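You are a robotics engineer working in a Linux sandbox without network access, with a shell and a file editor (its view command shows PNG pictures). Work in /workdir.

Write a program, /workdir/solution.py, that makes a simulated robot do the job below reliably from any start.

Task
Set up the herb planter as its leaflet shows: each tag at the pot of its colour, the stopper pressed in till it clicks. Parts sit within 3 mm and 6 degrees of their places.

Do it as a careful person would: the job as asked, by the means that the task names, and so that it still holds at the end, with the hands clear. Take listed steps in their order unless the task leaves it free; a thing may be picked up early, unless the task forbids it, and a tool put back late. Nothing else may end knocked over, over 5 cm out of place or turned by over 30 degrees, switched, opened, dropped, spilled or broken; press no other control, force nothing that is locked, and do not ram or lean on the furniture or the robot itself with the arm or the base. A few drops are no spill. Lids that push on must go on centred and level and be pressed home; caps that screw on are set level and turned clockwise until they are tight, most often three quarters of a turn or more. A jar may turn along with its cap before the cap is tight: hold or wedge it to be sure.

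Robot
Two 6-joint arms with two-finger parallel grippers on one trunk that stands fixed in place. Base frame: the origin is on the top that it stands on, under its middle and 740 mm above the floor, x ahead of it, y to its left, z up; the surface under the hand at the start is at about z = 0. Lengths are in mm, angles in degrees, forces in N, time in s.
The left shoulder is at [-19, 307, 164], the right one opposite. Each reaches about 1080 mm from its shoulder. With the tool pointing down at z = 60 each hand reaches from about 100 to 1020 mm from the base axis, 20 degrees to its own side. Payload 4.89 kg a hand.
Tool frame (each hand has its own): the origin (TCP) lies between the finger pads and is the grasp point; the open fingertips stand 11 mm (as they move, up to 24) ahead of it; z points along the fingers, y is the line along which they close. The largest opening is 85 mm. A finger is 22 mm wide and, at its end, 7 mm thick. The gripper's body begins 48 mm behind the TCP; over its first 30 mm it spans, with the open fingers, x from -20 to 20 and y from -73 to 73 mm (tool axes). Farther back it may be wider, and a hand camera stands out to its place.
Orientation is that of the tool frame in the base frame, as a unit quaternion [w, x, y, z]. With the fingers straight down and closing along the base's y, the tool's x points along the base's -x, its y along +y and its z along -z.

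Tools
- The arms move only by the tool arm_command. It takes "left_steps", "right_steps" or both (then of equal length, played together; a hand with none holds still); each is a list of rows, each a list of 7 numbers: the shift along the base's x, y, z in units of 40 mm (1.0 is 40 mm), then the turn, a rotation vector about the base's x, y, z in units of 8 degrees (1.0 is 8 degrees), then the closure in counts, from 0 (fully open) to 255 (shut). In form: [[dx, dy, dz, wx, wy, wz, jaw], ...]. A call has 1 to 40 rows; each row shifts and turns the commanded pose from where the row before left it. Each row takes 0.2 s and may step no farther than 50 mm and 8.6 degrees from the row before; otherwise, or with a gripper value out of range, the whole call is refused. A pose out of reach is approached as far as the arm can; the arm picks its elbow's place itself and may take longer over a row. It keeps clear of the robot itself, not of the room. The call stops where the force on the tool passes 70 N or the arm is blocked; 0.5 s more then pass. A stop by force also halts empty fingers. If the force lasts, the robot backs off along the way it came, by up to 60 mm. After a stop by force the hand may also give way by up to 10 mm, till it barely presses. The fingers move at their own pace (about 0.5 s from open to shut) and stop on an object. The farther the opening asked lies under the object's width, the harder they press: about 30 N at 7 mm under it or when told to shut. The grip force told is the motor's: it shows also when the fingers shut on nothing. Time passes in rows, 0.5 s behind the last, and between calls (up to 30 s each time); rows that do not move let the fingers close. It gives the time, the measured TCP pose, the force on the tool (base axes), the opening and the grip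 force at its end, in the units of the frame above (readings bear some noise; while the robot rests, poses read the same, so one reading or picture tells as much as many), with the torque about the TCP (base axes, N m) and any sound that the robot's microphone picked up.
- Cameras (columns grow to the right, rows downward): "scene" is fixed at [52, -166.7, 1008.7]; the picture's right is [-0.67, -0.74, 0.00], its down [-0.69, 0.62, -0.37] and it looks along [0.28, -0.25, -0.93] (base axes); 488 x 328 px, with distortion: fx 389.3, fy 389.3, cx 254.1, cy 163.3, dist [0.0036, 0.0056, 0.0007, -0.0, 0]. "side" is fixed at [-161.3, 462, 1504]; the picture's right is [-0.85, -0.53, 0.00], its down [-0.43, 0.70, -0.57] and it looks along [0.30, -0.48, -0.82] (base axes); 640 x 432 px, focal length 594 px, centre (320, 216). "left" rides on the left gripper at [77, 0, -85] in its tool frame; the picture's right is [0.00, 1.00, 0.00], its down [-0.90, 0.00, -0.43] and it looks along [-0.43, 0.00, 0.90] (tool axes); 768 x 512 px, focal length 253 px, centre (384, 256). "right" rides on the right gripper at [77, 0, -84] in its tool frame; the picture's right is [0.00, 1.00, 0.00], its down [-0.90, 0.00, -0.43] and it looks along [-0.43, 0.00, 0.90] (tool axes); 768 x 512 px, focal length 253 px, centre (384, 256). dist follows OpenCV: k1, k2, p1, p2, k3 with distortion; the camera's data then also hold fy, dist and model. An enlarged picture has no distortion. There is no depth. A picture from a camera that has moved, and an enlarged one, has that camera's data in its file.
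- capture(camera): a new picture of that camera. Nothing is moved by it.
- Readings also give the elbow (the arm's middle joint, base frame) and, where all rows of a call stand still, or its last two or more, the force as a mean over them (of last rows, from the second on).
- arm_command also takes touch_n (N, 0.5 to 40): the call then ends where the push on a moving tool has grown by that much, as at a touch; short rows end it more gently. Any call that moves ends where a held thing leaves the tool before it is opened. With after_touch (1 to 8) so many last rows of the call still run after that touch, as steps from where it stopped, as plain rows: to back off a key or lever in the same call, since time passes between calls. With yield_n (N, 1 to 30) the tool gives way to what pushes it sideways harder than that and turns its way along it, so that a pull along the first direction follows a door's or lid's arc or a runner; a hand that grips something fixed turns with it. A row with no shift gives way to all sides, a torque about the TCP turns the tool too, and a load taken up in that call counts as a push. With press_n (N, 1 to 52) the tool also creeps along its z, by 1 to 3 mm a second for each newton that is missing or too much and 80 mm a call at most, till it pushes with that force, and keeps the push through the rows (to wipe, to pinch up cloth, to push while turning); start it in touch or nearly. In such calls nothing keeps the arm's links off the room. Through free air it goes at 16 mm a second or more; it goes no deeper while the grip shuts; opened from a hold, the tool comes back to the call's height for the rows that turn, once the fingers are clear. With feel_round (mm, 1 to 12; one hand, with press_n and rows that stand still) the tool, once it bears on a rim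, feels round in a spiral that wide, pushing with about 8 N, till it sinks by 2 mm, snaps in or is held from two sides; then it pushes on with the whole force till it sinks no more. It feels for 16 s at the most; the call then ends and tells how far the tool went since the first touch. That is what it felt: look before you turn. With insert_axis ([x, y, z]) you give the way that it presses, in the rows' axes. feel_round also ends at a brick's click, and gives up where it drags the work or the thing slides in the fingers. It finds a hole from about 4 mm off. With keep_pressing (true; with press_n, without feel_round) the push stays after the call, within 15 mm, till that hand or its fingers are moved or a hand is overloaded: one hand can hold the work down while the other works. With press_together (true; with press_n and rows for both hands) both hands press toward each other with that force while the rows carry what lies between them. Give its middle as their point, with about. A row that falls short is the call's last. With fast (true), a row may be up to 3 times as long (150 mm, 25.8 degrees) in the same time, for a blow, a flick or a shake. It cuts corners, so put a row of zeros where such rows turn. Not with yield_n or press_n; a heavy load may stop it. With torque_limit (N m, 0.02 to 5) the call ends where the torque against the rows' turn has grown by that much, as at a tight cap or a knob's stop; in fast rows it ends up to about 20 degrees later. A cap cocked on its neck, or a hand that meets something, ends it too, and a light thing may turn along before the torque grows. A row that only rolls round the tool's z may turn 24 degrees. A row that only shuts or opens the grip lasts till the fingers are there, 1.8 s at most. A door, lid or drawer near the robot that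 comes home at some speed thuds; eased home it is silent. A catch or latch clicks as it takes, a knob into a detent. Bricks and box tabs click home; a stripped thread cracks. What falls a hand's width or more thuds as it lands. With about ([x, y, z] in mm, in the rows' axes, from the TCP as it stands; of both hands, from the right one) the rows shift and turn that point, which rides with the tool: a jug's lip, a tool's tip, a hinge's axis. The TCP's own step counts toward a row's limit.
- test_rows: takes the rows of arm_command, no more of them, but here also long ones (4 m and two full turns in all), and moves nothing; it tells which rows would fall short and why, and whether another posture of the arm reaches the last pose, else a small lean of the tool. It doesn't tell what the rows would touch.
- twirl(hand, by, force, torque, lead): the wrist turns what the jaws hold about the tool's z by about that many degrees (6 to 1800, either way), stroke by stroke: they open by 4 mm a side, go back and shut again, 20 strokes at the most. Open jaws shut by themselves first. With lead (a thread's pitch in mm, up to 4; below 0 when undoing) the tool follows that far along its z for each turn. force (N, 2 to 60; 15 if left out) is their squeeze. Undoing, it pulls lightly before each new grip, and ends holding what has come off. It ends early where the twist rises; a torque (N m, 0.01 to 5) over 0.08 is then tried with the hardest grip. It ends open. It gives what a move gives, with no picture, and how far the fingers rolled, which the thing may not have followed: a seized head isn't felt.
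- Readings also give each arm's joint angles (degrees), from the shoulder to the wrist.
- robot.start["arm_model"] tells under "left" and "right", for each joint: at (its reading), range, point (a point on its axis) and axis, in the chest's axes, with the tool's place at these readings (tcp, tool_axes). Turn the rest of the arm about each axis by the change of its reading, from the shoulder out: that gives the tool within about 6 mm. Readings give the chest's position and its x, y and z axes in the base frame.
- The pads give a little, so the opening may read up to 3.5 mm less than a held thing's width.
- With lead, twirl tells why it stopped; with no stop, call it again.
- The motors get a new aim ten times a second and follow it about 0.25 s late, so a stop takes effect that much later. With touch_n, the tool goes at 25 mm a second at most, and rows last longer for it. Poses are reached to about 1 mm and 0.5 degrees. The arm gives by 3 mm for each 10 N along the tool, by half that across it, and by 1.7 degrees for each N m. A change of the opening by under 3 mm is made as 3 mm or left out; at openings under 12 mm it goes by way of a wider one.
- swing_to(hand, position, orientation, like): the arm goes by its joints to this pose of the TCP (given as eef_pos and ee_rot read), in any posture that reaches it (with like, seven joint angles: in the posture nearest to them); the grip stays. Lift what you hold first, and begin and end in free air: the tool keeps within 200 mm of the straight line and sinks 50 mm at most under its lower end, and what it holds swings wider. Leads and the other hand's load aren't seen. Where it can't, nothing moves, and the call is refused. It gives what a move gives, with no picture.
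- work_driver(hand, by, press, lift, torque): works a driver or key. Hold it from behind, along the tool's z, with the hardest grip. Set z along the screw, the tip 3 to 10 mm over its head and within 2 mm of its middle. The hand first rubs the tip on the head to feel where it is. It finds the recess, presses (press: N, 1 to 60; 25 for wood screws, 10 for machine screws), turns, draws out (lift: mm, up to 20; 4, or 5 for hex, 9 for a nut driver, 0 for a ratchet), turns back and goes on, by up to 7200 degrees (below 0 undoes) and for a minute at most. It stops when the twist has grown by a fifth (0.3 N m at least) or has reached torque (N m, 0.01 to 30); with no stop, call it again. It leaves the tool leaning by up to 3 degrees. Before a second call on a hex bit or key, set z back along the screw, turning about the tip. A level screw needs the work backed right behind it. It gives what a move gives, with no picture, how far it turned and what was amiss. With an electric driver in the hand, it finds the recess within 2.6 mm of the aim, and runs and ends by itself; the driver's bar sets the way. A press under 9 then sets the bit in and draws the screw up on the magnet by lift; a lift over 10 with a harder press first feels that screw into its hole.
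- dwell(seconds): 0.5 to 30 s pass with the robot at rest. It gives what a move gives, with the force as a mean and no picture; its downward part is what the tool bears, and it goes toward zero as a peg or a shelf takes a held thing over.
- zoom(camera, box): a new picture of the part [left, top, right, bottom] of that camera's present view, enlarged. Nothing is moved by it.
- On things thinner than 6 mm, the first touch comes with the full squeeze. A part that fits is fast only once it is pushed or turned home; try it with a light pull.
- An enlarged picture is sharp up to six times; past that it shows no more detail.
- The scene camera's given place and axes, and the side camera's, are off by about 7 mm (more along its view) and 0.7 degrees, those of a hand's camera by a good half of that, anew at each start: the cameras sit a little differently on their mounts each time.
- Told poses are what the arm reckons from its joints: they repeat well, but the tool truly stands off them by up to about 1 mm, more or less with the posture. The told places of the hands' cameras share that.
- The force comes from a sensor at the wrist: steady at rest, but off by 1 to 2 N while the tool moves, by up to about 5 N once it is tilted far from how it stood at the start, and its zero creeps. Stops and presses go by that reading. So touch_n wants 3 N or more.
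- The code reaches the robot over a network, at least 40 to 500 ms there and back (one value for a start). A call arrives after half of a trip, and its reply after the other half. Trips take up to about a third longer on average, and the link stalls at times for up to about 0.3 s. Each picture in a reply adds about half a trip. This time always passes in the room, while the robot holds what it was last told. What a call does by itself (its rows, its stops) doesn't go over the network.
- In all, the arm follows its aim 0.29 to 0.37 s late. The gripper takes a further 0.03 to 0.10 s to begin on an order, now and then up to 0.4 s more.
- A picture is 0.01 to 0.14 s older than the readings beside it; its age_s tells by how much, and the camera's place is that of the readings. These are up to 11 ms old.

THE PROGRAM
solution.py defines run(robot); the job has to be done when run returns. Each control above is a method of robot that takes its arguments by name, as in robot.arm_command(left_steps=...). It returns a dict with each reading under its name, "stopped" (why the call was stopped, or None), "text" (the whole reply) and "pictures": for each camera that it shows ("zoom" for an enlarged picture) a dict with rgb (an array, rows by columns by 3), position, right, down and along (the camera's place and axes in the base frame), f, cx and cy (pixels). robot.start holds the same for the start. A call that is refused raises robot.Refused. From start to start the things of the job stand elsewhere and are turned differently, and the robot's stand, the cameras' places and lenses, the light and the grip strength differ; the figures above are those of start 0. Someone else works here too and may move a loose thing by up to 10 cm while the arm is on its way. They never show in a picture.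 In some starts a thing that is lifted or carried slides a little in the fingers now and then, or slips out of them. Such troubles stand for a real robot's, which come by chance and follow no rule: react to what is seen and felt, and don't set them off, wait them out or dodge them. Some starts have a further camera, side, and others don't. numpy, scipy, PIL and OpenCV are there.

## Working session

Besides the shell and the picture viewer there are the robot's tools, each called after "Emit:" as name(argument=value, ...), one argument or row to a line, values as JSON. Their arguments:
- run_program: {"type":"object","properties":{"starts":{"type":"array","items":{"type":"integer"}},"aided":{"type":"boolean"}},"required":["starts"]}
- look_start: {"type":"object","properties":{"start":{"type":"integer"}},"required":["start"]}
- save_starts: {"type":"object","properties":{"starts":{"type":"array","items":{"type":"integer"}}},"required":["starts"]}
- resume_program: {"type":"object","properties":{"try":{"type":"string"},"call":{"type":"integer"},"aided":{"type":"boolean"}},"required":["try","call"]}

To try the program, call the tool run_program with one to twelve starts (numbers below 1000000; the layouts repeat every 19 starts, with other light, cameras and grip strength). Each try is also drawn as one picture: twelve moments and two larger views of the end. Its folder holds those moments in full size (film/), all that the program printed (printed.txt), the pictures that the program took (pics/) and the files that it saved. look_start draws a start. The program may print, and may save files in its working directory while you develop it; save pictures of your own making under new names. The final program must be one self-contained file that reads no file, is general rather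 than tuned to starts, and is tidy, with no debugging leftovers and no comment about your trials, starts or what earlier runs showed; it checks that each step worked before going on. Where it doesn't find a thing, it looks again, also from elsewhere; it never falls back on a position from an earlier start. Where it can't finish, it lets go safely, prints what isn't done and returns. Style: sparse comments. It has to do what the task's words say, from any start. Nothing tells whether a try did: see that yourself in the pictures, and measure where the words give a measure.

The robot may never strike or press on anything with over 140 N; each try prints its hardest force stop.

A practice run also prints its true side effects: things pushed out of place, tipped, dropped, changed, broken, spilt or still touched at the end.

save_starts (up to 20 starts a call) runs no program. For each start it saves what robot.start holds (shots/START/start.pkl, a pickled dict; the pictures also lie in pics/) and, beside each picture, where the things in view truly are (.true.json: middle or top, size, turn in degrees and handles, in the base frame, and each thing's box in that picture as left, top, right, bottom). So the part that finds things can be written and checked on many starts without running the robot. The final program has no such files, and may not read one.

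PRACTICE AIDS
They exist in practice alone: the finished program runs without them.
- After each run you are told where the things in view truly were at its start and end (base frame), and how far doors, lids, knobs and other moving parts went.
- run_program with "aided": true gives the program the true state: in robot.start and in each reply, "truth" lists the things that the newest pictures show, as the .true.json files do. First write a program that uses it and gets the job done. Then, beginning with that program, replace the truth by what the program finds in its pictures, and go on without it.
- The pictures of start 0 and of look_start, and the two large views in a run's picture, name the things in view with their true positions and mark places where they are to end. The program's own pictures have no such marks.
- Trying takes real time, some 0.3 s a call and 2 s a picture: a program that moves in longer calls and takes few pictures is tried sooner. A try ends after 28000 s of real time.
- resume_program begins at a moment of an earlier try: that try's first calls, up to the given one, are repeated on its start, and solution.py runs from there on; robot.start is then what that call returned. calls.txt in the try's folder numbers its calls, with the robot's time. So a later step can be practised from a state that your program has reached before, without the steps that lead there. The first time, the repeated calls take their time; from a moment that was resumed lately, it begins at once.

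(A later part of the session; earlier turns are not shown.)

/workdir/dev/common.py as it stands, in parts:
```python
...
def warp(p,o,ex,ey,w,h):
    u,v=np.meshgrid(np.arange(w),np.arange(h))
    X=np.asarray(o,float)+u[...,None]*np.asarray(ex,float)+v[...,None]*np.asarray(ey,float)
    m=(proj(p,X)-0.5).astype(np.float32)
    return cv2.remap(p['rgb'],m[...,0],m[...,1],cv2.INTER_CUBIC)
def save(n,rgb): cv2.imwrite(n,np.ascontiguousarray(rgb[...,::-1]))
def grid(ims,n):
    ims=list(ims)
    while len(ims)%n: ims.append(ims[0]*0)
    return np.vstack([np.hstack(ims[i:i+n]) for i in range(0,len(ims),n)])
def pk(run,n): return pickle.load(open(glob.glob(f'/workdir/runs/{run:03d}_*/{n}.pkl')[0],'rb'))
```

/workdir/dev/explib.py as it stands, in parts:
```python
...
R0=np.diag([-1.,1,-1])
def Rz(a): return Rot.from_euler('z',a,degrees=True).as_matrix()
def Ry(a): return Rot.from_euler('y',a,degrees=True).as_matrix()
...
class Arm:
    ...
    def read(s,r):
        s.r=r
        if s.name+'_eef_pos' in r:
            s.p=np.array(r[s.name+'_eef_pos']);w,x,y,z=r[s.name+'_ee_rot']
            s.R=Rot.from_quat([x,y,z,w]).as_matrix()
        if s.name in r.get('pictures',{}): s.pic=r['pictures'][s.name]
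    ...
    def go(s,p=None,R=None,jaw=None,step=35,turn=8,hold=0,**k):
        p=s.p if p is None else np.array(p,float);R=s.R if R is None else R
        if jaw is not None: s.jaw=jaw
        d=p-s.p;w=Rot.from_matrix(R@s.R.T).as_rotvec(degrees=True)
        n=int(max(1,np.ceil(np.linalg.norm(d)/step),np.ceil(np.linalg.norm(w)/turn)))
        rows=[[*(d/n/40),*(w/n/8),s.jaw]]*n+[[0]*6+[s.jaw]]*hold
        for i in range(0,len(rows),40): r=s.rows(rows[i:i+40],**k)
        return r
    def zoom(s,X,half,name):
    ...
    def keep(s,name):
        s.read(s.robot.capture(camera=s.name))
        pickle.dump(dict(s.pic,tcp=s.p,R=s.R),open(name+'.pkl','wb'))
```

```bash
cd /workdir/dev; cut -c1-130 ../runs/005_start0/printed.txt | head -32; python3 -c "
from common import *
ims=[]
for n in ['g0z','g1z','gj120','gj255']:
    p=pk(5,n);p['rgb']=(255*(p['rgb']/255.)**0.55).astype(np.uint8)
    im=warp(p,[380+120,-330,200+170],[-1/3,0,0],[0,0,-1/3],720,630)
    for i in range(0,720,30): im[:,i]=im[:,i]//2+np.array([100,0,0],np.uint8)*(1 if i!=360 else 0)
    for i in range(0,630,30): im[i]=im[i]//2+np.array([100,0,0],np.uint8)*(1 if i!=510 else 0)
    ims.append(im)
save('/tmp/a.png',grid(ims,2))
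"
```

```text
right 6 {} t 2.1 p [378.8, -330.2, 199.8] [-0.001, 0.0, 1.0, -0.002] F [0.4, -0.7, -0.2] T [0.09, 0.06, 0.0] w 85.1 0.0 j [-8.0, -
left 4 {} t 3.9 p [379.8, 0.2, 249.3] [0.001, -0.001, 1.0, 0.0] F [0.2, 0.3, 0.5] T [-0.05, 0.01, 0.0] w 85.1 0.0 j [38.0, 4.1, 0.
left 12 {} t 7.2 p [380.2, -20.4, 250.8] [-0.001, 0.708, 0.706, 0.001] F [-0.5, 0.9, -0.2] T [-0.13, -0.08, 0.0] w 85.1 0.0 j [39.
left 9 {} t 9.9 p [379.6, -80.1, 180.3] [0.376, 0.599, 0.598, -0.376] F [1.2, 0.4, 1.6] T [0.36, -0.07, -0.17] w 85.1 0.0 j [23.1,
g0z rt 1.0
right 12 {} t 14.1 p [379.4, -329.7, 199.4] [0.0, -0.706, 0.708, 0.001] F [0.1, -0.4, -0.1] T [0.06, 0.03, -0.02] w 85.1 0.0 j [-8
g1z rt 1.2
right 5 {} t 16.6 p [379.4, -329.7, 199.3] [0.0, -0.706, 0.708, 0.001] F [0.2, -0.1, -0.3] T [0.02, 0.04, 0.0] w 65.1 0.1 j [-8.1,
gj60 rt 0.9
right 5 {} t 19.7 p [379.4, -329.7, 199.3] [0.0, -0.706, 0.708, 0.001] F [0.2, -0.3, -0.3] T [0.05, 0.04, -0.01] w 45.1 0.1 j [-8.
gj120 rt 1.1
right 5 {} t 22.6 p [379.4, -329.7, 199.3] [0.0, -0.706, 0.708, 0.001] F [0.3, -0.1, -0.2] T [0.0, 0.04, -0.01] w 25.3 0.1 j [-8.1
gj180 rt 0.9
right 5 {} t 25.6 p [379.3, -329.7, 199.3] [0.0, -0.706, 0.708, 0.001] F [0.2, 0.0, -0.2] T [-0.01, 0.04, -0.01] w 0.0 22.4 j [-8.
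gj255 rt 1.2
right 5 {} t 28.9 p [379.4, -329.7, 199.3] [0.0, -0.706, 0.708, 0.001] F [0.3, -0.1, -0.1] T [0.02, 0.05, 0.0] w 85.1 0.1 j [-8.1,
right 1 {} t 30.4 p [379.4, -329.7, 199.3] [0.0, -0.706, 0.708, 0.001] F [0.2, -0.4, -0.3] T [0.06, 0.03, -0.01] w 85.1 0.1 j [-8.
   dwell 0.1 [379.4, -329.7, 199.3] [0.0, -0.706, 0.708, 0.001] [0.2, -0.1, -0.2]
right 1 {} t 32.8 p [380.1, -330.4, 199.5] [0.0, -0.706, 0.708, 0.001] F [0.4, -0.3, -0.5] T [0.03, 0.08, -0.01] w 85.1 0.2 j [-8.
   dwell 0.2 [380.1, -330.4, 199.5] [0.0, -0.706, 0.708, 0.001] [0.4, -0.2, -0.8]
right 1 {} t 35.2 p [380.1, -330.4, 199.5] [0.0, -0.706, 0.708, 0.001] F [0.3, -0.3, -0.6] T [0.03, 0.06, -0.01] w 85.1 0.2 j [-8.
   dwell 0.2 [380.1, -330.4, 199.5] [0.0, -0.706, 0.708, 0.001] [0.4, -0.3, -0.5]
right 1 {} t 37.6 p [380.1, -330.4, 199.5] [0.0, -0.706, 0.708, 0.001] F [0.2, -0.3, -0.7] T [0.04, 0.03, -0.01] w 85.1 0.1 j [-8.
   dwell 0.5 [380.1, -330.4, 199.5] [0.0, -0.706, 0.708, 0.001] [0.2, -0.2, -0.7]
right 1 {} t 40.0 p [380.8, -329.7, 199.3] [0.0, -0.706, 0.708, 0.001] F [0.0, -0.5, -0.6] T [0.06, 0.0, -0.01] w 85.1 0.1 j [-8.0
   dwell 0.5 [380.8, -329.7, 199.3] [0.0, -0.706, 0.708, 0.001] [0.1, -0.4, -0.5]
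right 1 {} t 42.4 p [380.8, -329.7, 199.3] [0.0, -0.706, 0.708, 0.001] F [-0.1, -0.5, -0.5] T [0.07, -0.01, 0.0] w 85.1 0.0 j [-8.
   dwell -0.3 [380.8, -329.7, 199.3] [0.0, -0.706, 0.708, 0.001] [-0.1, -0.4, -0.6]
right 1 {} t 45.0 p [380.8, -329.7, 199.3] [0.0, -0.706, 0.708, 0.001] F [0.0, -0.3, -0.6] T [0.05, -0.02, 0.0] w 85.1 0.0 j [-8.0
   dwell -0.3 [380.8, -329.7, 199.3] [0.0, -0.706, 0.708, 0.001] [0.0, -0.4, -0.5]
right 1 {} t 47.4 p [381.4, -330.3, 199.3] [0.0, -0.706, 0.708, 0.001] F [-0.1, -0.3, -0.5] T [0.04, -0.01, 0.0] w 85.1 0.0 j [-8.
   dwell 1 [381.4, -330.3, 199.3] [0.0, -0.706, 0.708, 0.001] [-0.2, -0.2, -0.2]
```

View /tmp/a.png

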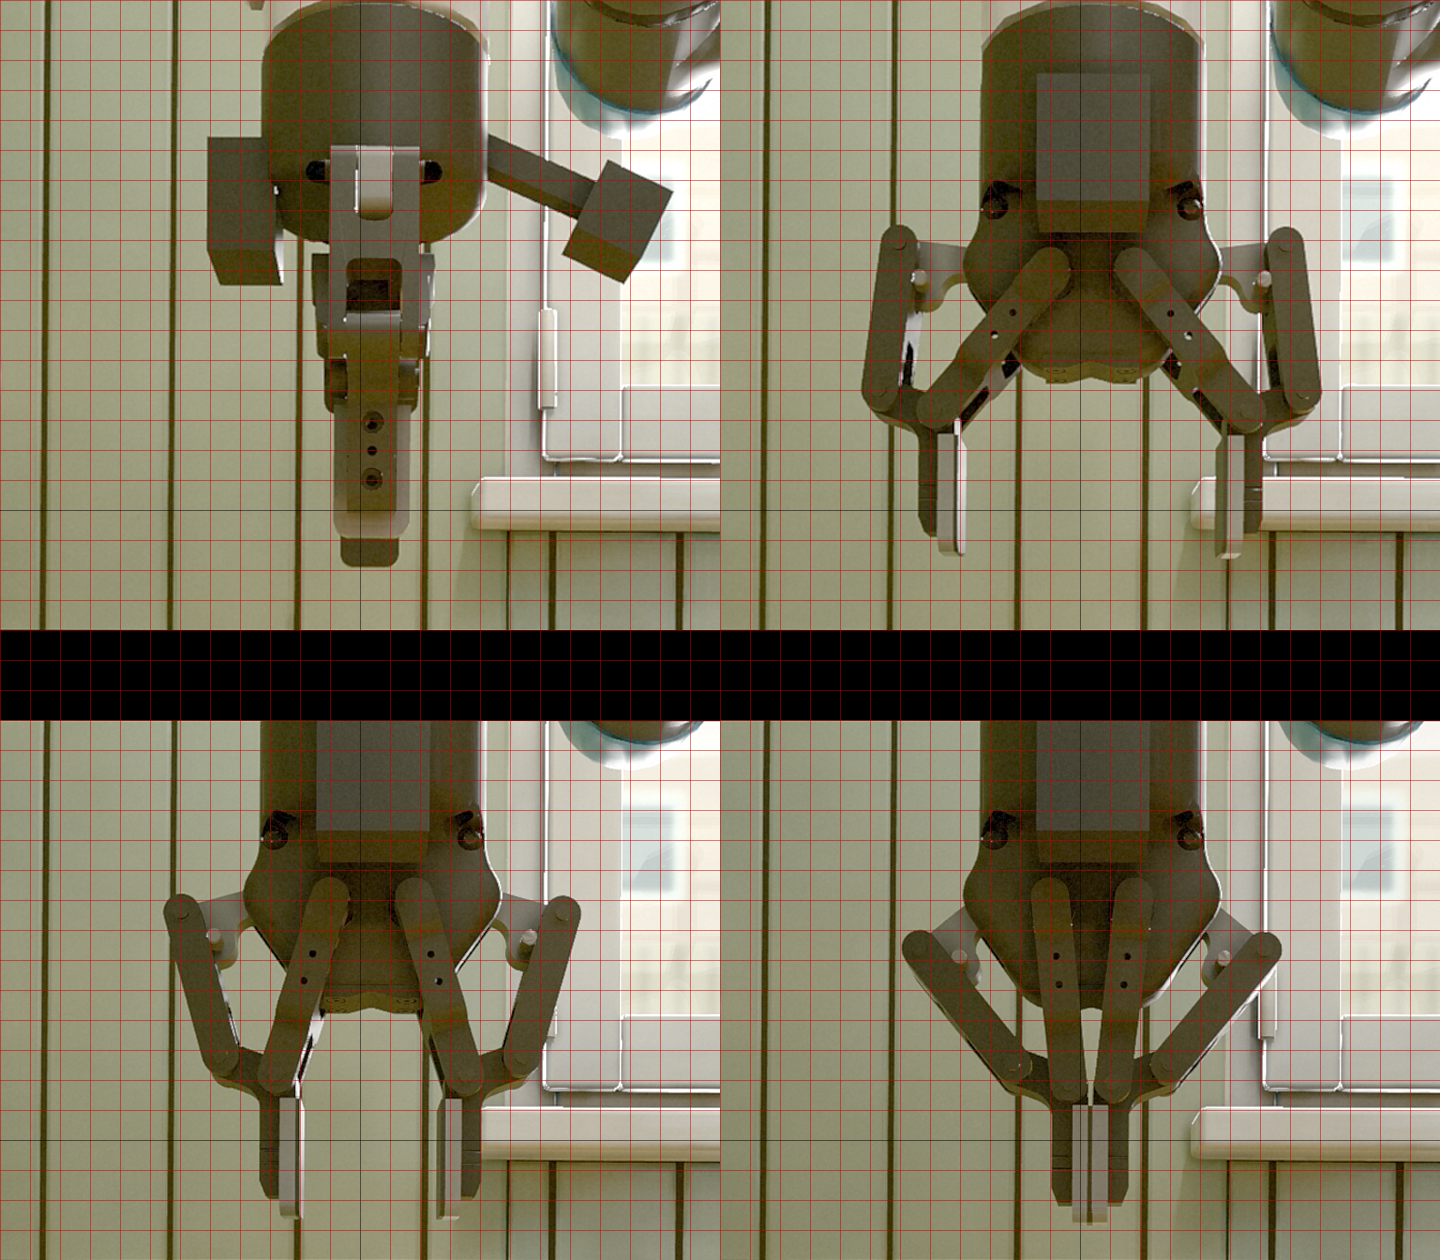

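```bash
cd /workdir; cat dev/explib.py > solution.py; cat >> solution.py <<'EOF'
def J(w): return (85.1-w)/0.3333
def run(robot):
    A=Arm(robot,'right');B=Arm(robot,'left')
    A.go([380,-330,200],R0)
    def q(row):
        r=robot.arm_command(right_steps=[row]);A.read(r)
        print('   ',np.round(np.array(row[:3])*40,2),r['right_eef_pos'],r['right_ee_rot'],r['right_joint angles'])
    for i in range(14): q([0.25/40,0,0,0,0,0,0])
    for i in range(10): q([0,0,-0.5/40,0,0,0,0])
    for i in range(6): q([0,(-1)**i*3/40,0,0,0,0,0])
    for i in range(6): q([0,0,0,0,0,0.1/8,0])
    B.go([380,0,250],R0)
    B.go([380,-20,250],Rz(-90)@R0)
    A.go([311,-360,80],R0,jaw=J(58))
    A.keep('a0')
    A.go([311,-360,26],step=8,touch_n=8)
    A.go(jaw=255,hold=4)
    A.keep('a1')
    A.go([311,-360,40],step=8);r=robot.dwell(seconds=1);print(r['right_contact_force'],r['right_ft_torque'])
    A.go([370,-360,200],step=25)
    B.go([380,-60,150],Rz(-90)@Ry(-64.5)@R0)
    B.keep('g0');B.zoom([370,-230,180],50,'g0z');A.keep('a2')
    A.go([442,-365,110],step=25);A.keep('a3');B.keep('g1');B.zoom([433,-215,75],40,'g1z')
    A.go([442,-365,80],step=4,touch_n=10);B.zoom([433,-215,75],40,'g2z')
    A.go(jaw=J(50),hold=3)
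    A.go([442,-365,200]);B.zoom([433,-215,75],40,'g3z');A.keep('a4');A.zoom([433,-360,80],110,'a4z')
EOF
```

```text
(no output)
```

Emit:
run_program(
  starts=[0],
)

```text
start 0: the program ran to its end; ended at 77 s after 62 calls; force stops 0; side effects: none; picture: runs/006_start0/film.png
truly, at the start (base frame, mm): planter deck middle [302.0, -355.0, 9.0], turned -90.0 degrees; orange basil pot middle [309.0, -116.0, 46.0], turned -33.0 degrees; orange basil tag middle [238.0, -611.0, 27.0], turned -89.0 degrees; blue chive pot middle [426.0, -145.0, 57.0], turned -35.0 degrees; blue chive tag middle [239.0, -666.0, 27.0], turned -89.0 degrees; yellow thyme pot middle [162.0, -204.0, 44.0], turned -142.0 degrees; yellow thyme tag middle [237.0, -556.0, 27.0], turned -89.0 degrees; gauge tube middle [374.0, -727.0, 31.0], turned 70.0 degrees; gauge float middle [300.0, -609.0, 41.0], turned -89.0 degrees; filler stopper middle [417.0, -746.0, 12.0], turned 95.0 degrees; return spring middle [428.0, 103.0, 40.0], turned -90.0 degrees; return spring middle [428.0, 157.0, 40.0], turned -90.0 degrees; planter tank middle [433.0, -360.0, 34.0], turned -90.0 degrees; spring holder middle [428.0, 130.0, 16.0], turned -90.0 degrees; planter parts holder middle [270.0, -610.0, 12.0], turned -89.0 degrees; post cap middle [333.0, 125.0, 10.0], turned -90.0 degrees
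truly, at the end (base frame, mm): planter deck middle [327.0, -309.0, 9.0], turned -92.0 degrees; orange basil pot middle [309.0, -116.0, 46.0], turned -33.0 degrees; orange basil tag middle [238.0, -611.0, 27.0], turned -89.0 degrees; blue chive pot middle [426.0, -145.0, 57.0], turned -35.0 degrees; blue chive tag middle [239.0, -666.0, 27.0], turned -89.0 degrees; yellow thyme pot middle [162.0, -204.0, 44.0], turned -142.0 degrees; yellow thyme tag middle [237.0, -556.0, 27.0], turned -89.0 degrees; gauge tube middle [374.0, -727.0, 31.0], turned 70.0 degrees; gauge float middle [300.0, -609.0, 41.0], turned -89.0 degrees; filler stopper middle [417.0, -746.0, 12.0], turned 95.0 degrees; planter tank middle [433.0, -360.0, 34.0], turned -90.0 degrees; return spring middle [428.0, 103.0, 40.0], turned -90.0 degrees; herb planter leaflet middle [632.0, -394.0, 133.0], turned -93.0 degrees; post cap middle [333.0, 125.0, 10.0], turned -90.0 degrees; spring holder middle [428.0, 130.0, 16.0], turned -90.0 degrees; palm grip middle [263.0, 140.0, 17.0], turned -90.0 degrees
[0.0, 0.1, 0.0] T [0.0, 0.01, 0.01] w 85.1 0.1 j [38.0, 4.1, 0.0, 100.1, 104.3, 90.0, 38.1] None [] rt 1.1
left 12 {} t 48.9 p [379.8, -20.4, 251.3] [-0.001, 0.709, 0.705, 0.001] F [-0.1, 0.7, -0.1] T [-0.1, -0.01, 0.03] w 85.1 0.0 j [39.8, 6.3, 0.0, 97.4, 103.6, 90.0, -50.5] None [] rt 2.6
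right 4 {} t 50.7 p [311.1, -360.3, 80.5] [0.0, -0.003, 1.0, 0.001] F [0.1, -0.3, 0.1] T [0.05, 0.03, 0.01] w 58.1 0.1 j [-18.0, -29.6, 0.0, 152.2, 122.6, 89.9, -18.3] None [] rt 1.3
right 7 {'touch_n': 8} t 54.2 p [312.1, -360.5, 36.1] [0.0, -0.001, 1.0, 0.001] F [1.0, 0.4, 1.7] T [-0.06, 0.0, 0.03] w 58.3 0.0 j [-18.0, -20.5, 0.0, 156.9, 136.4, 89.9, -18.0] stopped in row 7 (right hand): the force on the tool changed by as much as was asked; the commanded pose now lies on the row's line, as far along as the tool got [] rt 2.6
right 5 {} t 56.7 p [311.8, -360.2, 40.7] [0.0, -0.001, 1.0, -0.001] F [-1.5, 0.1, 16.1] T [0.0, 0.13, 0.01] w 0.0 19.6 j [-17.7, -21.5, 0.0, 156.4, 134.9, 90.0, -17.8] None [] rt 2.7
right 1 {} t 58.3 p [311.7, -360.2, 40.7] [0.001, -0.001, 1.0, 0.0] F [0.8, 1.4, 16.2] T [0.01, 0.07, 0.01] w 0.0 20.3 j [-17.9, -21.7, 0.0, 156.6, 135.0, 89.9, -17.9] None [] rt 1.4
[0.9, 1.3, 16.2] [0.03, 0.09, 0.0]
right 7 {} t 61.5 p [330.9, -359.7, 92.8] [0.001, -0.001, 1.0, 0.0] F [0.0, 0.1, -0.2] T [-0.03, 0.01, -0.02] w 0.0 24.4 j [-16.3, -26.3, 0.0, 148.8, 122.6, 90.0, -16.4] stopped in row 3 (right hand): the held thing left the tool; the commanded pose is now the measured one [] rt 1.4
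left 9 {} t 64.2 p [379.2, -59.8, 149.7] [0.375, 0.598, 0.6, -0.377] F [1.7, 0.3, 1.5] T [0.33, -0.06, -0.25] w 85.1 0.0 j [20.4, 21.9, 0.0, 135.4, 193.0, 32.5, -49.3] None [] rt 2.3
g0z rt 1.0
right 5 {} t 67.3 p [441.9, -365.3, 109.6] [0.0, -0.001, 1.0, 0.0] F [-0.1, -0.4, -0.1] T [0.03, -0.03, -0.01] w 0.0 24.3 j [-12.2, -7.1, 0.0, 133.8, 126.7, 90.0, -12.3] None [] rt 1.7
g1z rt 1.0
right 8 {'touch_n': 10} t 71.0 p [441.6, -365.2, 80.1] [0.001, -0.001, 1.0, 0.0] F [-0.5, -0.1, 0.2] T [0.0, -0.07, 0.0] w 0.0 24.2 j [-12.2, -3.6, 0.0, 136.3, 132.8, 90.0, -12.3] None [] rt 2.1
g2z rt 1.2
right 4 {} t 73.6 p [441.6, -365.2, 80.2] [0.001, -0.001, 1.0, 0.0] F [-0.6, -0.2, 0.2] T [0.01, -0.08, 0.0] w 49.9 0.0 j [-12.2, -3.6, 0.0, 136.4, 132.8, 90.0, -12.3] None [] rt 1.7
right 4 {} t 75.3 p [441.5, -365.3, 200.2] [0.002, -0.001, 1.0, 0.0] F [-0.3, -0.9, 0.0] T [0.11, -0.03, -0.03] w 49.9 0.1 j [-12.2, -14.7, 0.0, 124.6, 110.0, 90.0, -12.2] None [] rt 1.3
g3z rt 1.0
a4z rt 1.0
```

```bash
cd /workdir; cut -c1-150 runs/006_start0/printed.txt | head -42
```

```text
right 6 {} t 2.1 p [378.8, -330.2, 199.8] [-0.001, 0.0, 1.0, -0.002] F [0.4, -0.7, -0.2] T [0.09, 0.06, 0.0] w 85.1 0.0 j [-8.0, -24.0, 0.0, 130.3, 10
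    [0.25 0.   0.  ] [379.5, -329.8, 199.8] [0.0, 0.0, 1.0, 0.0] [-8.0, -23.9, 0.0, 130.3, 106.4, 90.0, -8.0]
    [0.25 0.   0.  ] [380.1, -330.6, 199.8] [0.0, 0.0, 1.0, 0.0] [-8.1, -23.8, 0.0, 130.3, 106.4, 90.0, -8.1]
    [0.25 0.   0.  ] [380.1, -330.6, 199.8] [0.0, 0.0, 1.0, 0.0] [-8.1, -23.8, 0.0, 130.3, 106.4, 90.0, -8.1]
    [0.25 0.   0.  ] [380.1, -330.6, 199.8] [0.0, 0.0, 1.0, 0.0] [-8.1, -23.8, 0.0, 130.3, 106.4, 90.0, -8.1]
    [0.25 0.   0.  ] [380.1, -330.6, 199.8] [0.0, 0.0, 1.0, 0.0] [-8.1, -23.8, 0.0, 130.3, 106.4, 90.0, -8.1]
    [0.25 0.   0.  ] [380.8, -329.7, 199.8] [0.0, 0.0, 1.0, 0.0] [-8.0, -23.7, 0.0, 130.2, 106.5, 90.0, -8.0]
    [0.25 0.   0.  ] [380.7, -329.7, 199.8] [0.0, 0.0, 1.0, 0.0] [-8.0, -23.7, 0.0, 130.2, 106.5, 90.0, -8.0]
    [0.25 0.   0.  ] [381.5, -330.3, 199.5] [0.0, 0.0, 1.0, 0.0] [-8.1, -23.6, 0.0, 130.1, 106.5, 90.0, -8.1]
    [0.25 0.   0.  ] [381.3, -330.1, 199.5] [0.0, 0.0, 1.0, 0.0] [-8.1, -23.6, 0.0, 130.2, 106.5, 90.0, -8.1]
    [0.25 0.   0.  ] [381.3, -330.1, 199.5] [0.0, 0.0, 1.0, 0.0] [-8.1, -23.6, 0.0, 130.2, 106.5, 90.0, -8.1]
    [0.25 0.   0.  ] [381.3, -330.1, 199.5] [0.0, 0.0, 1.0, 0.0] [-8.1, -23.6, 0.0, 130.2, 106.5, 90.0, -8.1]
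    [0.25 0.   0.  ] [381.3, -330.1, 199.5] [0.0, 0.0, 1.0, 0.0] [-8.1, -23.6, 0.0, 130.2, 106.5, 90.0, -8.1]
    [0.25 0.   0.  ] [382.5, -330.2, 199.7] [0.0, 0.0, 1.0, 0.0] [-8.0, -23.4, 0.0, 130.0, 106.6, 90.0, -8.0]
    [0.25 0.   0.  ] [382.4, -330.2, 199.7] [0.0, 0.0, 1.0, 0.0] [-8.0, -23.4, 0.0, 130.1, 106.6, 90.0, -8.0]
    [ 0.   0.  -0.5] [382.4, -330.2, 199.7] [0.0, 0.0, 1.0, 0.0] [-8.0, -23.4, 0.0, 130.1, 106.6, 90.0, -8.0]
    [ 0.   0.  -0.5] [382.3, -330.2, 198.6] [0.0, 0.0, 1.0, 0.0] [-8.0, -23.4, 0.0, 130.2, 106.8, 90.0, -8.0]
    [ 0.   0.  -0.5] [382.2, -330.2, 198.6] [0.0, 0.0, 1.0, 0.0] [-8.0, -23.4, 0.0, 130.2, 106.8, 90.0, -8.0]
    [ 0.   0.  -0.5] [382.3, -330.1, 197.6] [0.0, 0.0, 1.0, 0.0] [-8.0, -23.3, 0.0, 130.3, 107.0, 90.0, -8.0]
    [ 0.   0.  -0.5] [382.3, -330.1, 197.6] [0.0, 0.0, 1.0, 0.0] [-8.0, -23.3, 0.0, 130.3, 107.0, 90.0, -8.0]
    [ 0.   0.  -0.5] [382.3, -330.1, 196.7] [0.0, 0.0, 1.0, 0.0] [-8.0, -23.3, 0.0, 130.4, 107.2, 90.0, -8.0]
    [ 0.   0.  -0.5] [382.3, -330.1, 196.9] [0.0, 0.0, 1.0, 0.0] [-8.0, -23.3, 0.0, 130.4, 107.1, 90.0, -8.0]
    [ 0.   0.  -0.5] [382.3, -330.3, 195.7] [0.0, 0.0, 1.0, 0.0] [-8.0, -23.2, 0.0, 130.5, 107.3, 90.0, -8.0]
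    [ 0.   0.  -0.5] [382.3, -330.3, 195.7] [0.0, 0.0, 1.0, 0.0] [-8.0, -23.2, 0.0, 130.5, 107.3, 90.0, -8.0]
    [ 0.   0.  -0.5] [382.5, -330.1, 194.8] [0.0, 0.0, 1.0, 0.0] [-8.0, -23.2, 0.0, 130.7, 107.5, 90.0, -8.0]
    [0. 3. 0.] [382.2, -327.1, 194.7] [0.0, 0.0, 1.0, 0.0] [-7.5, -23.0, 0.0, 130.6, 107.6, 90.0, -7.5]
    [ 0. -3.  0.] [382.3, -330.2, 194.6] [0.0, 0.0, 1.0, 0.0] [-8.1, -23.2, 0.0, 130.7, 107.5, 90.0, -8.0]
    [0. 3. 0.] [382.1, -327.3, 194.8] [0.0, 0.0, 1.0, 0.0] [-7.5, -23.0, 0.0, 130.6, 107.6, 90.0, -7.5]
    [ 0. -3.  0.] [382.2, -330.3, 194.6] [0.0, 0.0, 1.0, 0.0] [-8.1, -23.2, 0.0, 130.7, 107.5, 90.0, -8.0]
    [0. 3. 0.] [382.2, -327.4, 194.4] [0.0, 0.0, 1.0, 0.0] [-7.5, -23.0, 0.0, 130.6, 107.6, 90.0, -7.5]
    [ 0. -3.  0.] [382.3, -330.2, 194.5] [0.0, 0.0, 1.0, 0.0] [-8.1, -23.2, 0.0, 130.7, 107.5, 90.0, -8.0]
    [0 0 0] [382.3, -330.1, 194.5] [0.0, 0.0, 1.0, 0.0] [-8.0, -23.2, 0.0, 130.7, 107.5, 90.0, -8.0]
    [0 0 0] [382.3, -330.1, 194.5] [0.0, 0.0, 1.0, 0.0] [-8.0, -23.2, 0.0, 130.7, 107.5, 90.0, -8.0]
    [0 0 0] [382.3, -330.1, 194.5] [0.0, 0.0, 1.0, 0.0] [-8.0, -23.2, 0.0, 130.7, 107.5, 90.0, -8.0]
    [0 0 0] [382.3, -330.1, 194.5] [0.0, -0.004, 1.0, 0.0] [-8.0, -23.2, 0.0, 130.7, 107.5, 90.0, -8.5]
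    [0 0 0] [382.3, -330.1, 194.5] [0.0, -0.004, 1.0, 0.0] [-8.0, -23.2, 0.0, 130.7, 107.5, 90.0, -8.5]
    [0 0 0] [382.3, -330.1, 194.5] [0.0, -0.004, 1.0, 0.0] [-8.0, -23.2, 0.0, 130.7, 107.5, 90.0, -8.5]
left 4 {} t 45.6 p [379.7, -0.1, 249.3] [0.001, -0.001, 1.0, 0.0] F [0.0, 0.1, 0.0] T [0.0, 0.01, 0.01] w 85.1 0.1 j [38.0, 4.1, 0.0, 100.1, 104.3, 90
left 12 {} t 48.9 p [379.8, -20.4, 251.3] [-0.001, 0.709, 0.705, 0.001] F [-0.1, 0.7, -0.1] T [-0.1, -0.01, 0.03] w 85.1 0.0 j [39.8, 6.3, 0.0, 97.4, 
right 4 {} t 50.7 p [311.1, -360.3, 80.5] [0.0, -0.003, 1.0, 0.001] F [0.1, -0.3, 0.1] T [0.05, 0.03, 0.01] w 58.1 0.1 j [-18.0, -29.6, 0.0, 152.2, 12
right 7 {'touch_n': 8} t 54.2 p [312.1, -360.5, 36.1] [0.0, -0.001, 1.0, 0.001] F [1.0, 0.4, 1.7] T [-0.06, 0.0, 0.03] w 58.3 0.0 j [-18.0, -20.5, 0.0
right 5 {} t 56.7 p [311.8, -360.2, 40.7] [0.0, -0.001, 1.0, -0.001] F [-1.5, 0.1, 16.1] T [0.0, 0.13, 0.01] w 0.0 19.6 j [-17.7, -21.5, 0.0, 156.4, 1
```

```bash
cd /workdir/dev; python3 -c "
from common import *
save('/tmp/a.png',grid([pk(6,n)['rgb'] for n in ['a0','a1','a2','g0']],2))
"; sed -n 40,46p ../runs/006_start0/printed.txt
```

```text
right 4 {} t 50.7 p [311.1, -360.3, 80.5] [0.0, -0.003, 1.0, 0.001] F [0.1, -0.3, 0.1] T [0.05, 0.03, 0.01] w 58.1 0.1 j [-18.0, -29.6, 0.0, 152.2, 122.6, 89.9, -18.3] None [] rt 1.3
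right 7 {'touch_n': 8} t 54.2 p [312.1, -360.5, 36.1] [0.0, -0.001, 1.0, 0.001] F [1.0, 0.4, 1.7] T [-0.06, 0.0, 0.03] w 58.3 0.0 j [-18.0, -20.5, 0.0, 156.9, 136.4, 89.9, -18.0] stopped in row 7 (right hand): the force on the tool changed by as much as was asked; the commanded pose now lies on the row's line, as far along as the tool got [] rt 2.6
right 5 {} t 56.7 p [311.8, -360.2, 40.7] [0.0, -0.001, 1.0, -0.001] F [-1.5, 0.1, 16.1] T [0.0, 0.13, 0.01] w 0.0 19.6 j [-17.7, -21.5, 0.0, 156.4, 134.9, 90.0, -17.8] None [] rt 2.7
right 1 {} t 58.3 p [311.7, -360.2, 40.7] [0.001, -0.001, 1.0, 0.0] F [0.8, 1.4, 16.2] T [0.01, 0.07, 0.01] w 0.0 20.3 j [-17.9, -21.7, 0.0, 156.6, 135.0, 89.9, -17.9] None [] rt 1.4
[0.9, 1.3, 16.2] [0.03, 0.09, 0.0]
right 7 {} t 61.5 p [330.9, -359.7, 92.8] [0.001, -0.001, 1.0, 0.0] F [0.0, 0.1, -0.2] T [-0.03, 0.01, -0.02] w 0.0 24.4 j [-16.3, -26.3, 0.0, 148.8, 122.6, 90.0, -16.4] stopped in row 3 (right hand): the held thing left the tool; the commanded pose is now the measured one [] rt 1.4
left 9 {} t 64.2 p [379.2, -59.8, 149.7] [0.375, 0.598, 0.6, -0.377] F [1.7, 0.3, 1.5] T [0.33, -0.06, -0.25] w 85.1 0.0 j [20.4, 21.9, 0.0, 135.4, 193.0, 32.5, -49.3] None [] rt 2.3
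```

View /tmp/a.png

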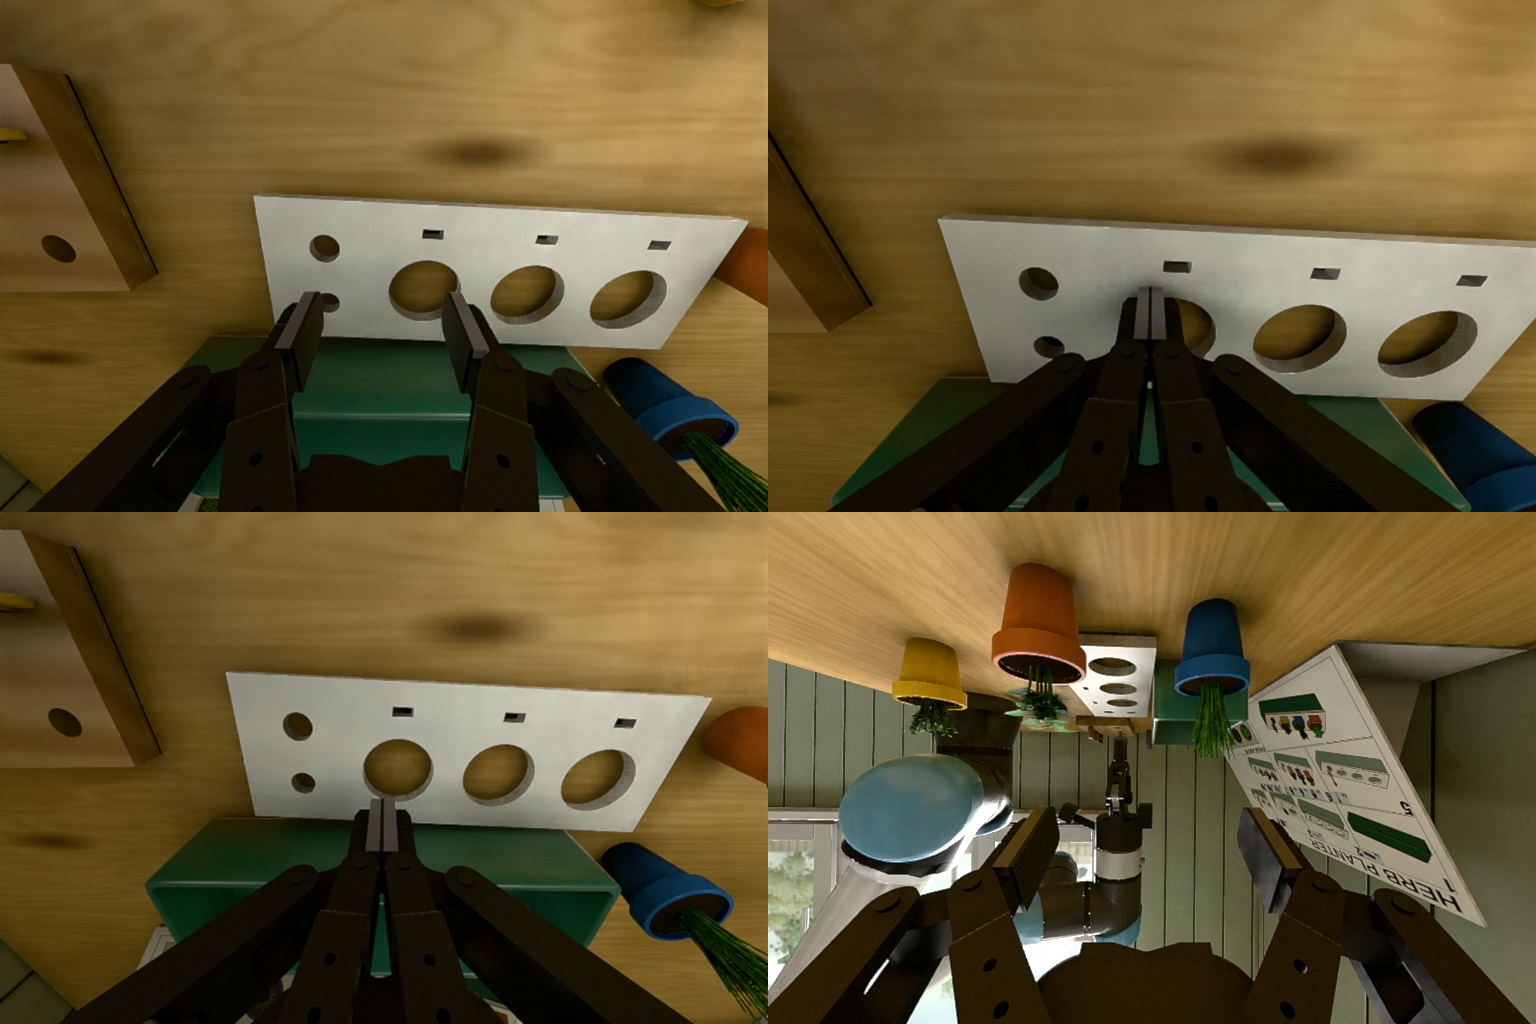

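```bash
cd /workdir; cat >> dev/explib.py <<'EOF'
def J(w): return (85.1-w)/0.3333
def tip(w): return 11+np.sqrt(57.5**2-(37-(85-w)/2)**2)-44
def tr(A,name):
    A.keep('tmp')
    T=A.r['truth'];T=T['things'] if isinstance(T,dict) else T
    for t in T:
        if t['name']==name:
            print('   TRUTH',name,t['centre'],t['yaw'],t['tilt'],t['foot_top_z']);return np.array(t['centre'],float),t['yaw']
    print('   TRUTH none',name)
EOF
cat dev/explib.py > solution.py; cat >> solution.py <<'EOF'
def run(robot):
    A=Arm(robot,'right');B=Arm(robot,'left')
    A.go([380,-330,200],R0)
    B.go([380,0,250],R0)
    B.go([380,-20,250],Rz(-90)@R0)
    for i in range(2):
        c,yaw=tr(A,'planter deck');g=c+Rz(yaw)@[5,9,0]
        A.go([g[0],g[1],60],Rz(yaw+90)@R0,jaw=J(50))
    A.keep('a0')
    A.go([g[0],g[1],27],step=8,touch_n=8)
    A.go(jaw=255,hold=4)
    A.keep('a1')
    A.go([g[0],g[1],45],step=8);r=robot.dwell(seconds=1);print(r['right_contact_force'],r['right_ft_torque'])
    A.go([g[0],g[1],160],step=25)
    A.go([370,-360,200],R0,step=25)
    B.go([380,-60,150],Rz(-90)@Ry(-64.5)@R0)
    B.keep('g0');B.zoom([370,-230,180],50,'g0z');A.keep('a2')
    A.go([442,-365,110],step=25);A.keep('a3');B.keep('g1');B.zoom([433,-215,75],40,'g1z');tr(A,'planter deck')
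    A.go([442,-365,80],step=4,touch_n=10);B.zoom([433,-215,75],40,'g2z')
    A.go(jaw=J(50),hold=3)
    A.go([442,-365,200]);B.zoom([433,-215,75],40,'g3z');A.keep('a4');A.zoom([433,-360,80],110,'a4z')
EOF
```

```text
(no output)
```

Emit:
run_program(
  starts=[0],
  aided=true,
)

```text
start 0: the program ran to its end; ended at 39 s after 31 calls; force stops 0; side effects: none; picture: runs/007_start0/film.png
truly, at the start (base frame, mm): planter deck middle [302.0, -355.0, 9.0], turned -90.0 degrees; orange basil pot middle [309.0, -116.0, 46.0], turned -33.0 degrees; orange basil tag middle [238.0, -611.0, 27.0], turned -89.0 degrees; blue chive pot middle [426.0, -145.0, 57.0], turned -35.0 degrees; blue chive tag middle [239.0, -666.0, 27.0], turned -89.0 degrees; yellow thyme pot middle [162.0, -204.0, 44.0], turned -142.0 degrees; yellow thyme tag middle [237.0, -556.0, 27.0], turned -89.0 degrees; gauge tube middle [374.0, -727.0, 31.0], turned 70.0 degrees; gauge float middle [300.0, -609.0, 41.0], turned -89.0 degrees; filler stopper middle [417.0, -746.0, 12.0], turned 95.0 degrees; return spring middle [428.0, 103.0, 40.0], turned -90.0 degrees; return spring middle [428.0, 157.0, 40.0], turned -90.0 degrees; planter tank middle [433.0, -360.0, 34.0], turned -90.0 degrees; spring holder middle [428.0, 130.0, 16.0], turned -90.0 degrees; planter parts holder middle [270.0, -610.0, 12.0], turned -89.0 degrees; post cap middle [333.0, 125.0, 10.0], turned -90.0 degrees
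truly, at the end (base frame, mm): planter deck middle [434.0, -360.0, 70.0], turned -90.0 degrees; orange basil pot middle [309.0, -116.0, 46.0], turned -33.0 degrees; orange basil tag middle [238.0, -611.0, 27.0], turned -89.0 degrees; blue chive pot middle [426.0, -145.0, 57.0], turned -35.0 degrees; blue chive tag middle [239.0, -666.0, 27.0], turned -89.0 degrees; yellow thyme pot middle [162.0, -204.0, 44.0], turned -142.0 degrees; yellow thyme tag middle [237.0, -556.0, 27.0], turned -89.0 degrees; gauge tube middle [374.0, -727.0, 31.0], turned 70.0 degrees; gauge float middle [300.0, -609.0, 41.0], turned -89.0 degrees; filler stopper middle [417.0, -746.0, 12.0], turned 95.0 degrees; planter tank middle [433.0, -360.0, 34.0], turned -90.0 degrees; return spring middle [428.0, 103.0, 40.0], turned -90.0 degrees; herb planter leaflet middle [632.0, -394.0, 133.0], turned -93.0 degrees; post cap middle [333.0, 125.0, 10.0], turned -90.0 degrees; spring holder middle [428.0, 130.0, 16.0], turned -90.0 degrees; palm grip middle [263.0, 140.0, 17.0], turned -90.0 degrees
.8, -25.9, 0.0, 154.5, 128.6, 90.0, -17.8] None [] rt 1.1
   TRUTH planter deck [302.0, -355.0, 9.0] -90.0 0 [0.0, 17.0]
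right 1 {} t 11.1 p [311.5, -359.9, 59.9] [0.0, 0.0, 1.0, 0.0] F [-0.2, -0.3, 0.2] T [0.05, -0.01, 0.01] w 49.9 0.0 j [-17.8, -25.9, 0.0, 154.4, 128.6, 90.0, -17.8] None [] rt 0.8
right 5 {'touch_n': 8} t 13.7 p [310.3, -360.1, 27.5] [0.0, 0.0, 1.0, 0.0] F [-0.6, -0.5, -0.1] T [0.07, -0.08, 0.01] w 49.9 0.0 j [-17.9, -18.6, 0.0, 157.9, 139.4, 90.0, -17.9] None [] rt 1.3
right 5 {} t 16.1 p [310.4, -360.2, 27.7] [0.003, 0.0, 1.0, 0.003] F [0.7, -0.7, 1.3] T [0.19, 0.16, 0.04] w 20.9 29.9 j [-18.3, -18.9, 0.0, 158.1, 139.4, 89.7, -18.3] None [] rt 2.3
right 3 {} t 18.0 p [311.0, -359.6, 44.3] [0.003, 0.0, 1.0, 0.003] F [-0.2, -0.2, -2.1] T [0.02, -0.06, -0.01] w 20.9 29.8 j [-18.1, -22.9, 0.0, 156.3, 133.6, 89.7, -18.1] None [] rt 1.9
[-0.2, -0.3, -2.2] [0.03, -0.03, -0.01]
right 5 {} t 21.8 p [311.2, -360.1, 160.3] [0.002, 0.0, 1.0, 0.003] F [-0.1, -0.2, -1.6] T [0.03, -0.02, -0.02] w 20.9 29.7 j [-18.2, -37.8, 0.0, 142.2, 104.6, 89.7, -18.3] None [] rt 2.3
right 3 {} t 23.3 p [370.3, -360.8, 199.6] [0.0, 0.0, 1.0, -0.001] F [-0.2, -0.5, -1.9] T [0.05, -0.05, -0.01] w 20.9 29.7 j [-14.2, -26.9, 0.0, 131.9, 105.0, 90.1, -14.2] None [] rt 1.7
left 9 {} t 26.1 p [379.5, -60.0, 150.5] [0.376, 0.6, 0.6, -0.373] F [1.3, 0.5, 2.0] T [0.39, -0.08, -0.2] w 85.1 0.0 j [20.6, 21.7, 0.0, 135.4, 193.3, 32.9, -49.2] None [] rt 3.0
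g0z rt 1.0
right 5 {} t 29.2 p [441.3, -364.5, 109.7] [0.0, 0.0, 1.0, -0.001] F [-0.5, -0.1, -2.7] T [-0.01, -0.08, 0.0] w 20.9 29.4 j [-12.0, -7.2, 0.0, 133.8, 126.7, 90.1, -12.0] None [] rt 1.6
g1z rt 1.0
   TRUTH planter deck [433.0, -359.0, 91.0] -90.0 0 [81.0, 101.0]
right 8 {'touch_n': 10} t 33.4 p [442.0, -364.9, 88.6] [0.001, 0.001, 1.0, 0.001] F [0.0, 0.0, -0.3] T [-0.01, -0.01, -0.02] w 20.9 29.7 j [-12.2, -4.7, 0.0, 135.7, 131.1, 89.9, -12.2] stopped in row 8 (right hand): the force on the tool changed by as much as was asked; the commanded pose now lies on the row's line, as far along as the tool got [] rt 3.5
g2z rt 1.3
right 4 {} t 35.7 p [442.0, -364.9, 88.6] [-0.001, 0.001, 1.0, -0.003] F [-0.1, -0.3, -0.3] T [0.05, 0.0, -0.01] w 49.9 0.1 j [-11.9, -4.5, 0.0, 135.5, 130.9, 90.3, -11.8] None [] rt 1.9
right 4 {} t 37.5 p [441.8, -364.9, 199.9] [-0.001, 0.001, 1.0, -0.003] F [-0.1, 0.8, -0.4] T [-0.12, -0.01, -0.02] w 49.9 0.0 j [-11.9, -14.5, 0.0, 124.4, 109.9, 90.3, -11.8] None [] rt 1.2
g3z rt 1.0
a4z rt 0.9
```

```bash
cd /workdir/dev; python3 -c "
from common import *
save('/tmp/a.png',grid([pk(7,n)['rgb'] for n in ['a1','g0z','g1z','g3z']],2))
"
```

```text
(no output)
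```

View /tmp/a.png

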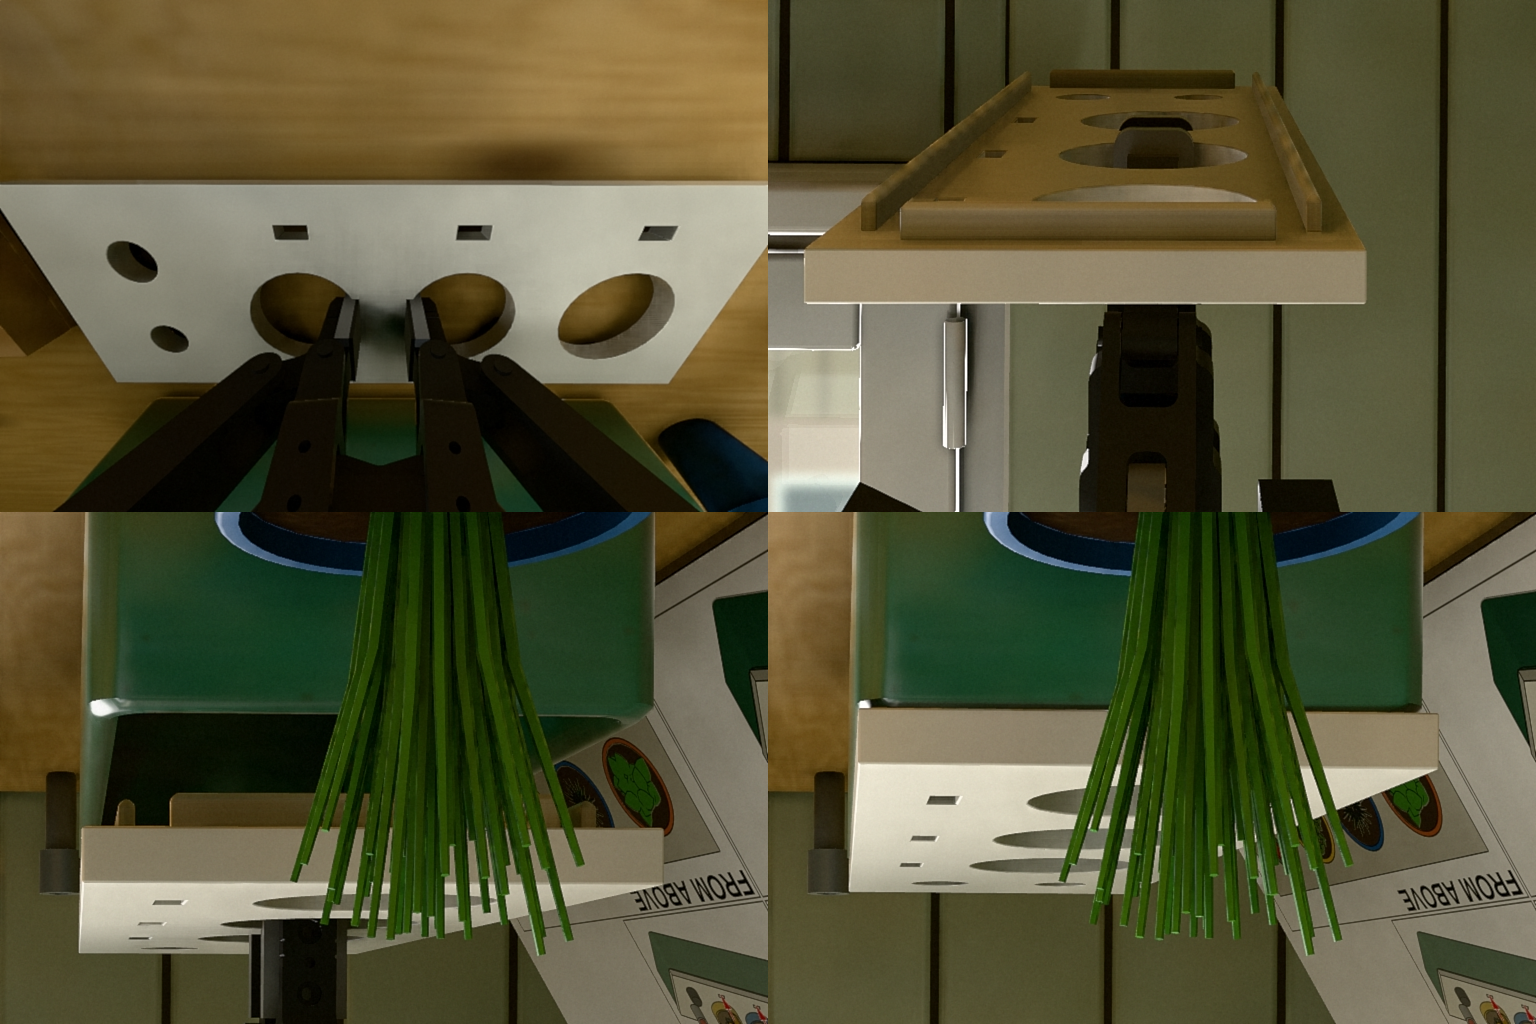

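```bash
cd /workdir; cat dev/explib.py > solution.py; cat >> solution.py <<'EOF'
def run(robot):
    A=Arm(robot,'right');B=Arm(robot,'left')
    A.read(robot.dwell(seconds=0.5));B.read(A.r)
    B.go([380,-60,190])
    B.keep('g')
    d=np.array([434,-360,78.])
    def hole(x,y): return d+[y,-x,0]
    def job(name,R,w,ztip,target,depth,tag):
        c,yaw=tr(A,name)
        A.go([c[0],c[1]+30,200],R,jaw=J(w+16))
        for i in range(2):
            c,yaw=tr(A,name)
            g=np.array([c[0],c[1],ztip])-R[:,2]*tip(w)
            A.go(g+[0,0,35])
        A.go(g,step=8,touch_n=8);A.keep(tag+'0')
        A.go(jaw=255,hold=3);A.keep(tag+'1')
        A.go(g+[0,0,30],step=10);A.go(g+[0,0,140])
        off=g-[c[0],c[1],0]
        A.go(np.array([380,-290,170.])+off);B.zoom([380,-290,170+ztip/2+5],42,tag+'s');A.keep(tag+'2')
        A.go(target+off+[0,0,30]);A.go(target+off+[0,0,3]);A.keep(tag+'3');A.zoom(target+[0,0,10],30,tag+'3z');tr(A,name)
        r=A.go(target+off-[0,0,depth+3],step=4,touch_n=6);print(r['text'][:200]);tr(A,name)
        return off
    R=Rz(-90)@Ry(-15)@R0
    off=job('filler stopper',R,25,15,hole(106,-20),10,'s')
    r=A.go(hole(106,-20)+off-[0,0,25],step=2,touch_n=35);print(r['text']);tr(A,'filler stopper')
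    A.go(jaw=J(40),hold=2);A.go(A.p+[0,0,100]);tr(A,'filler stopper')
    off=job('gauge tube',R,22,49,hole(106,21),42,'t')
    A.go(jaw=J(35),hold=2);A.go(A.p+[0,0,100]);tr(A,'gauge tube')
EOF
```

```text
(no output)
```

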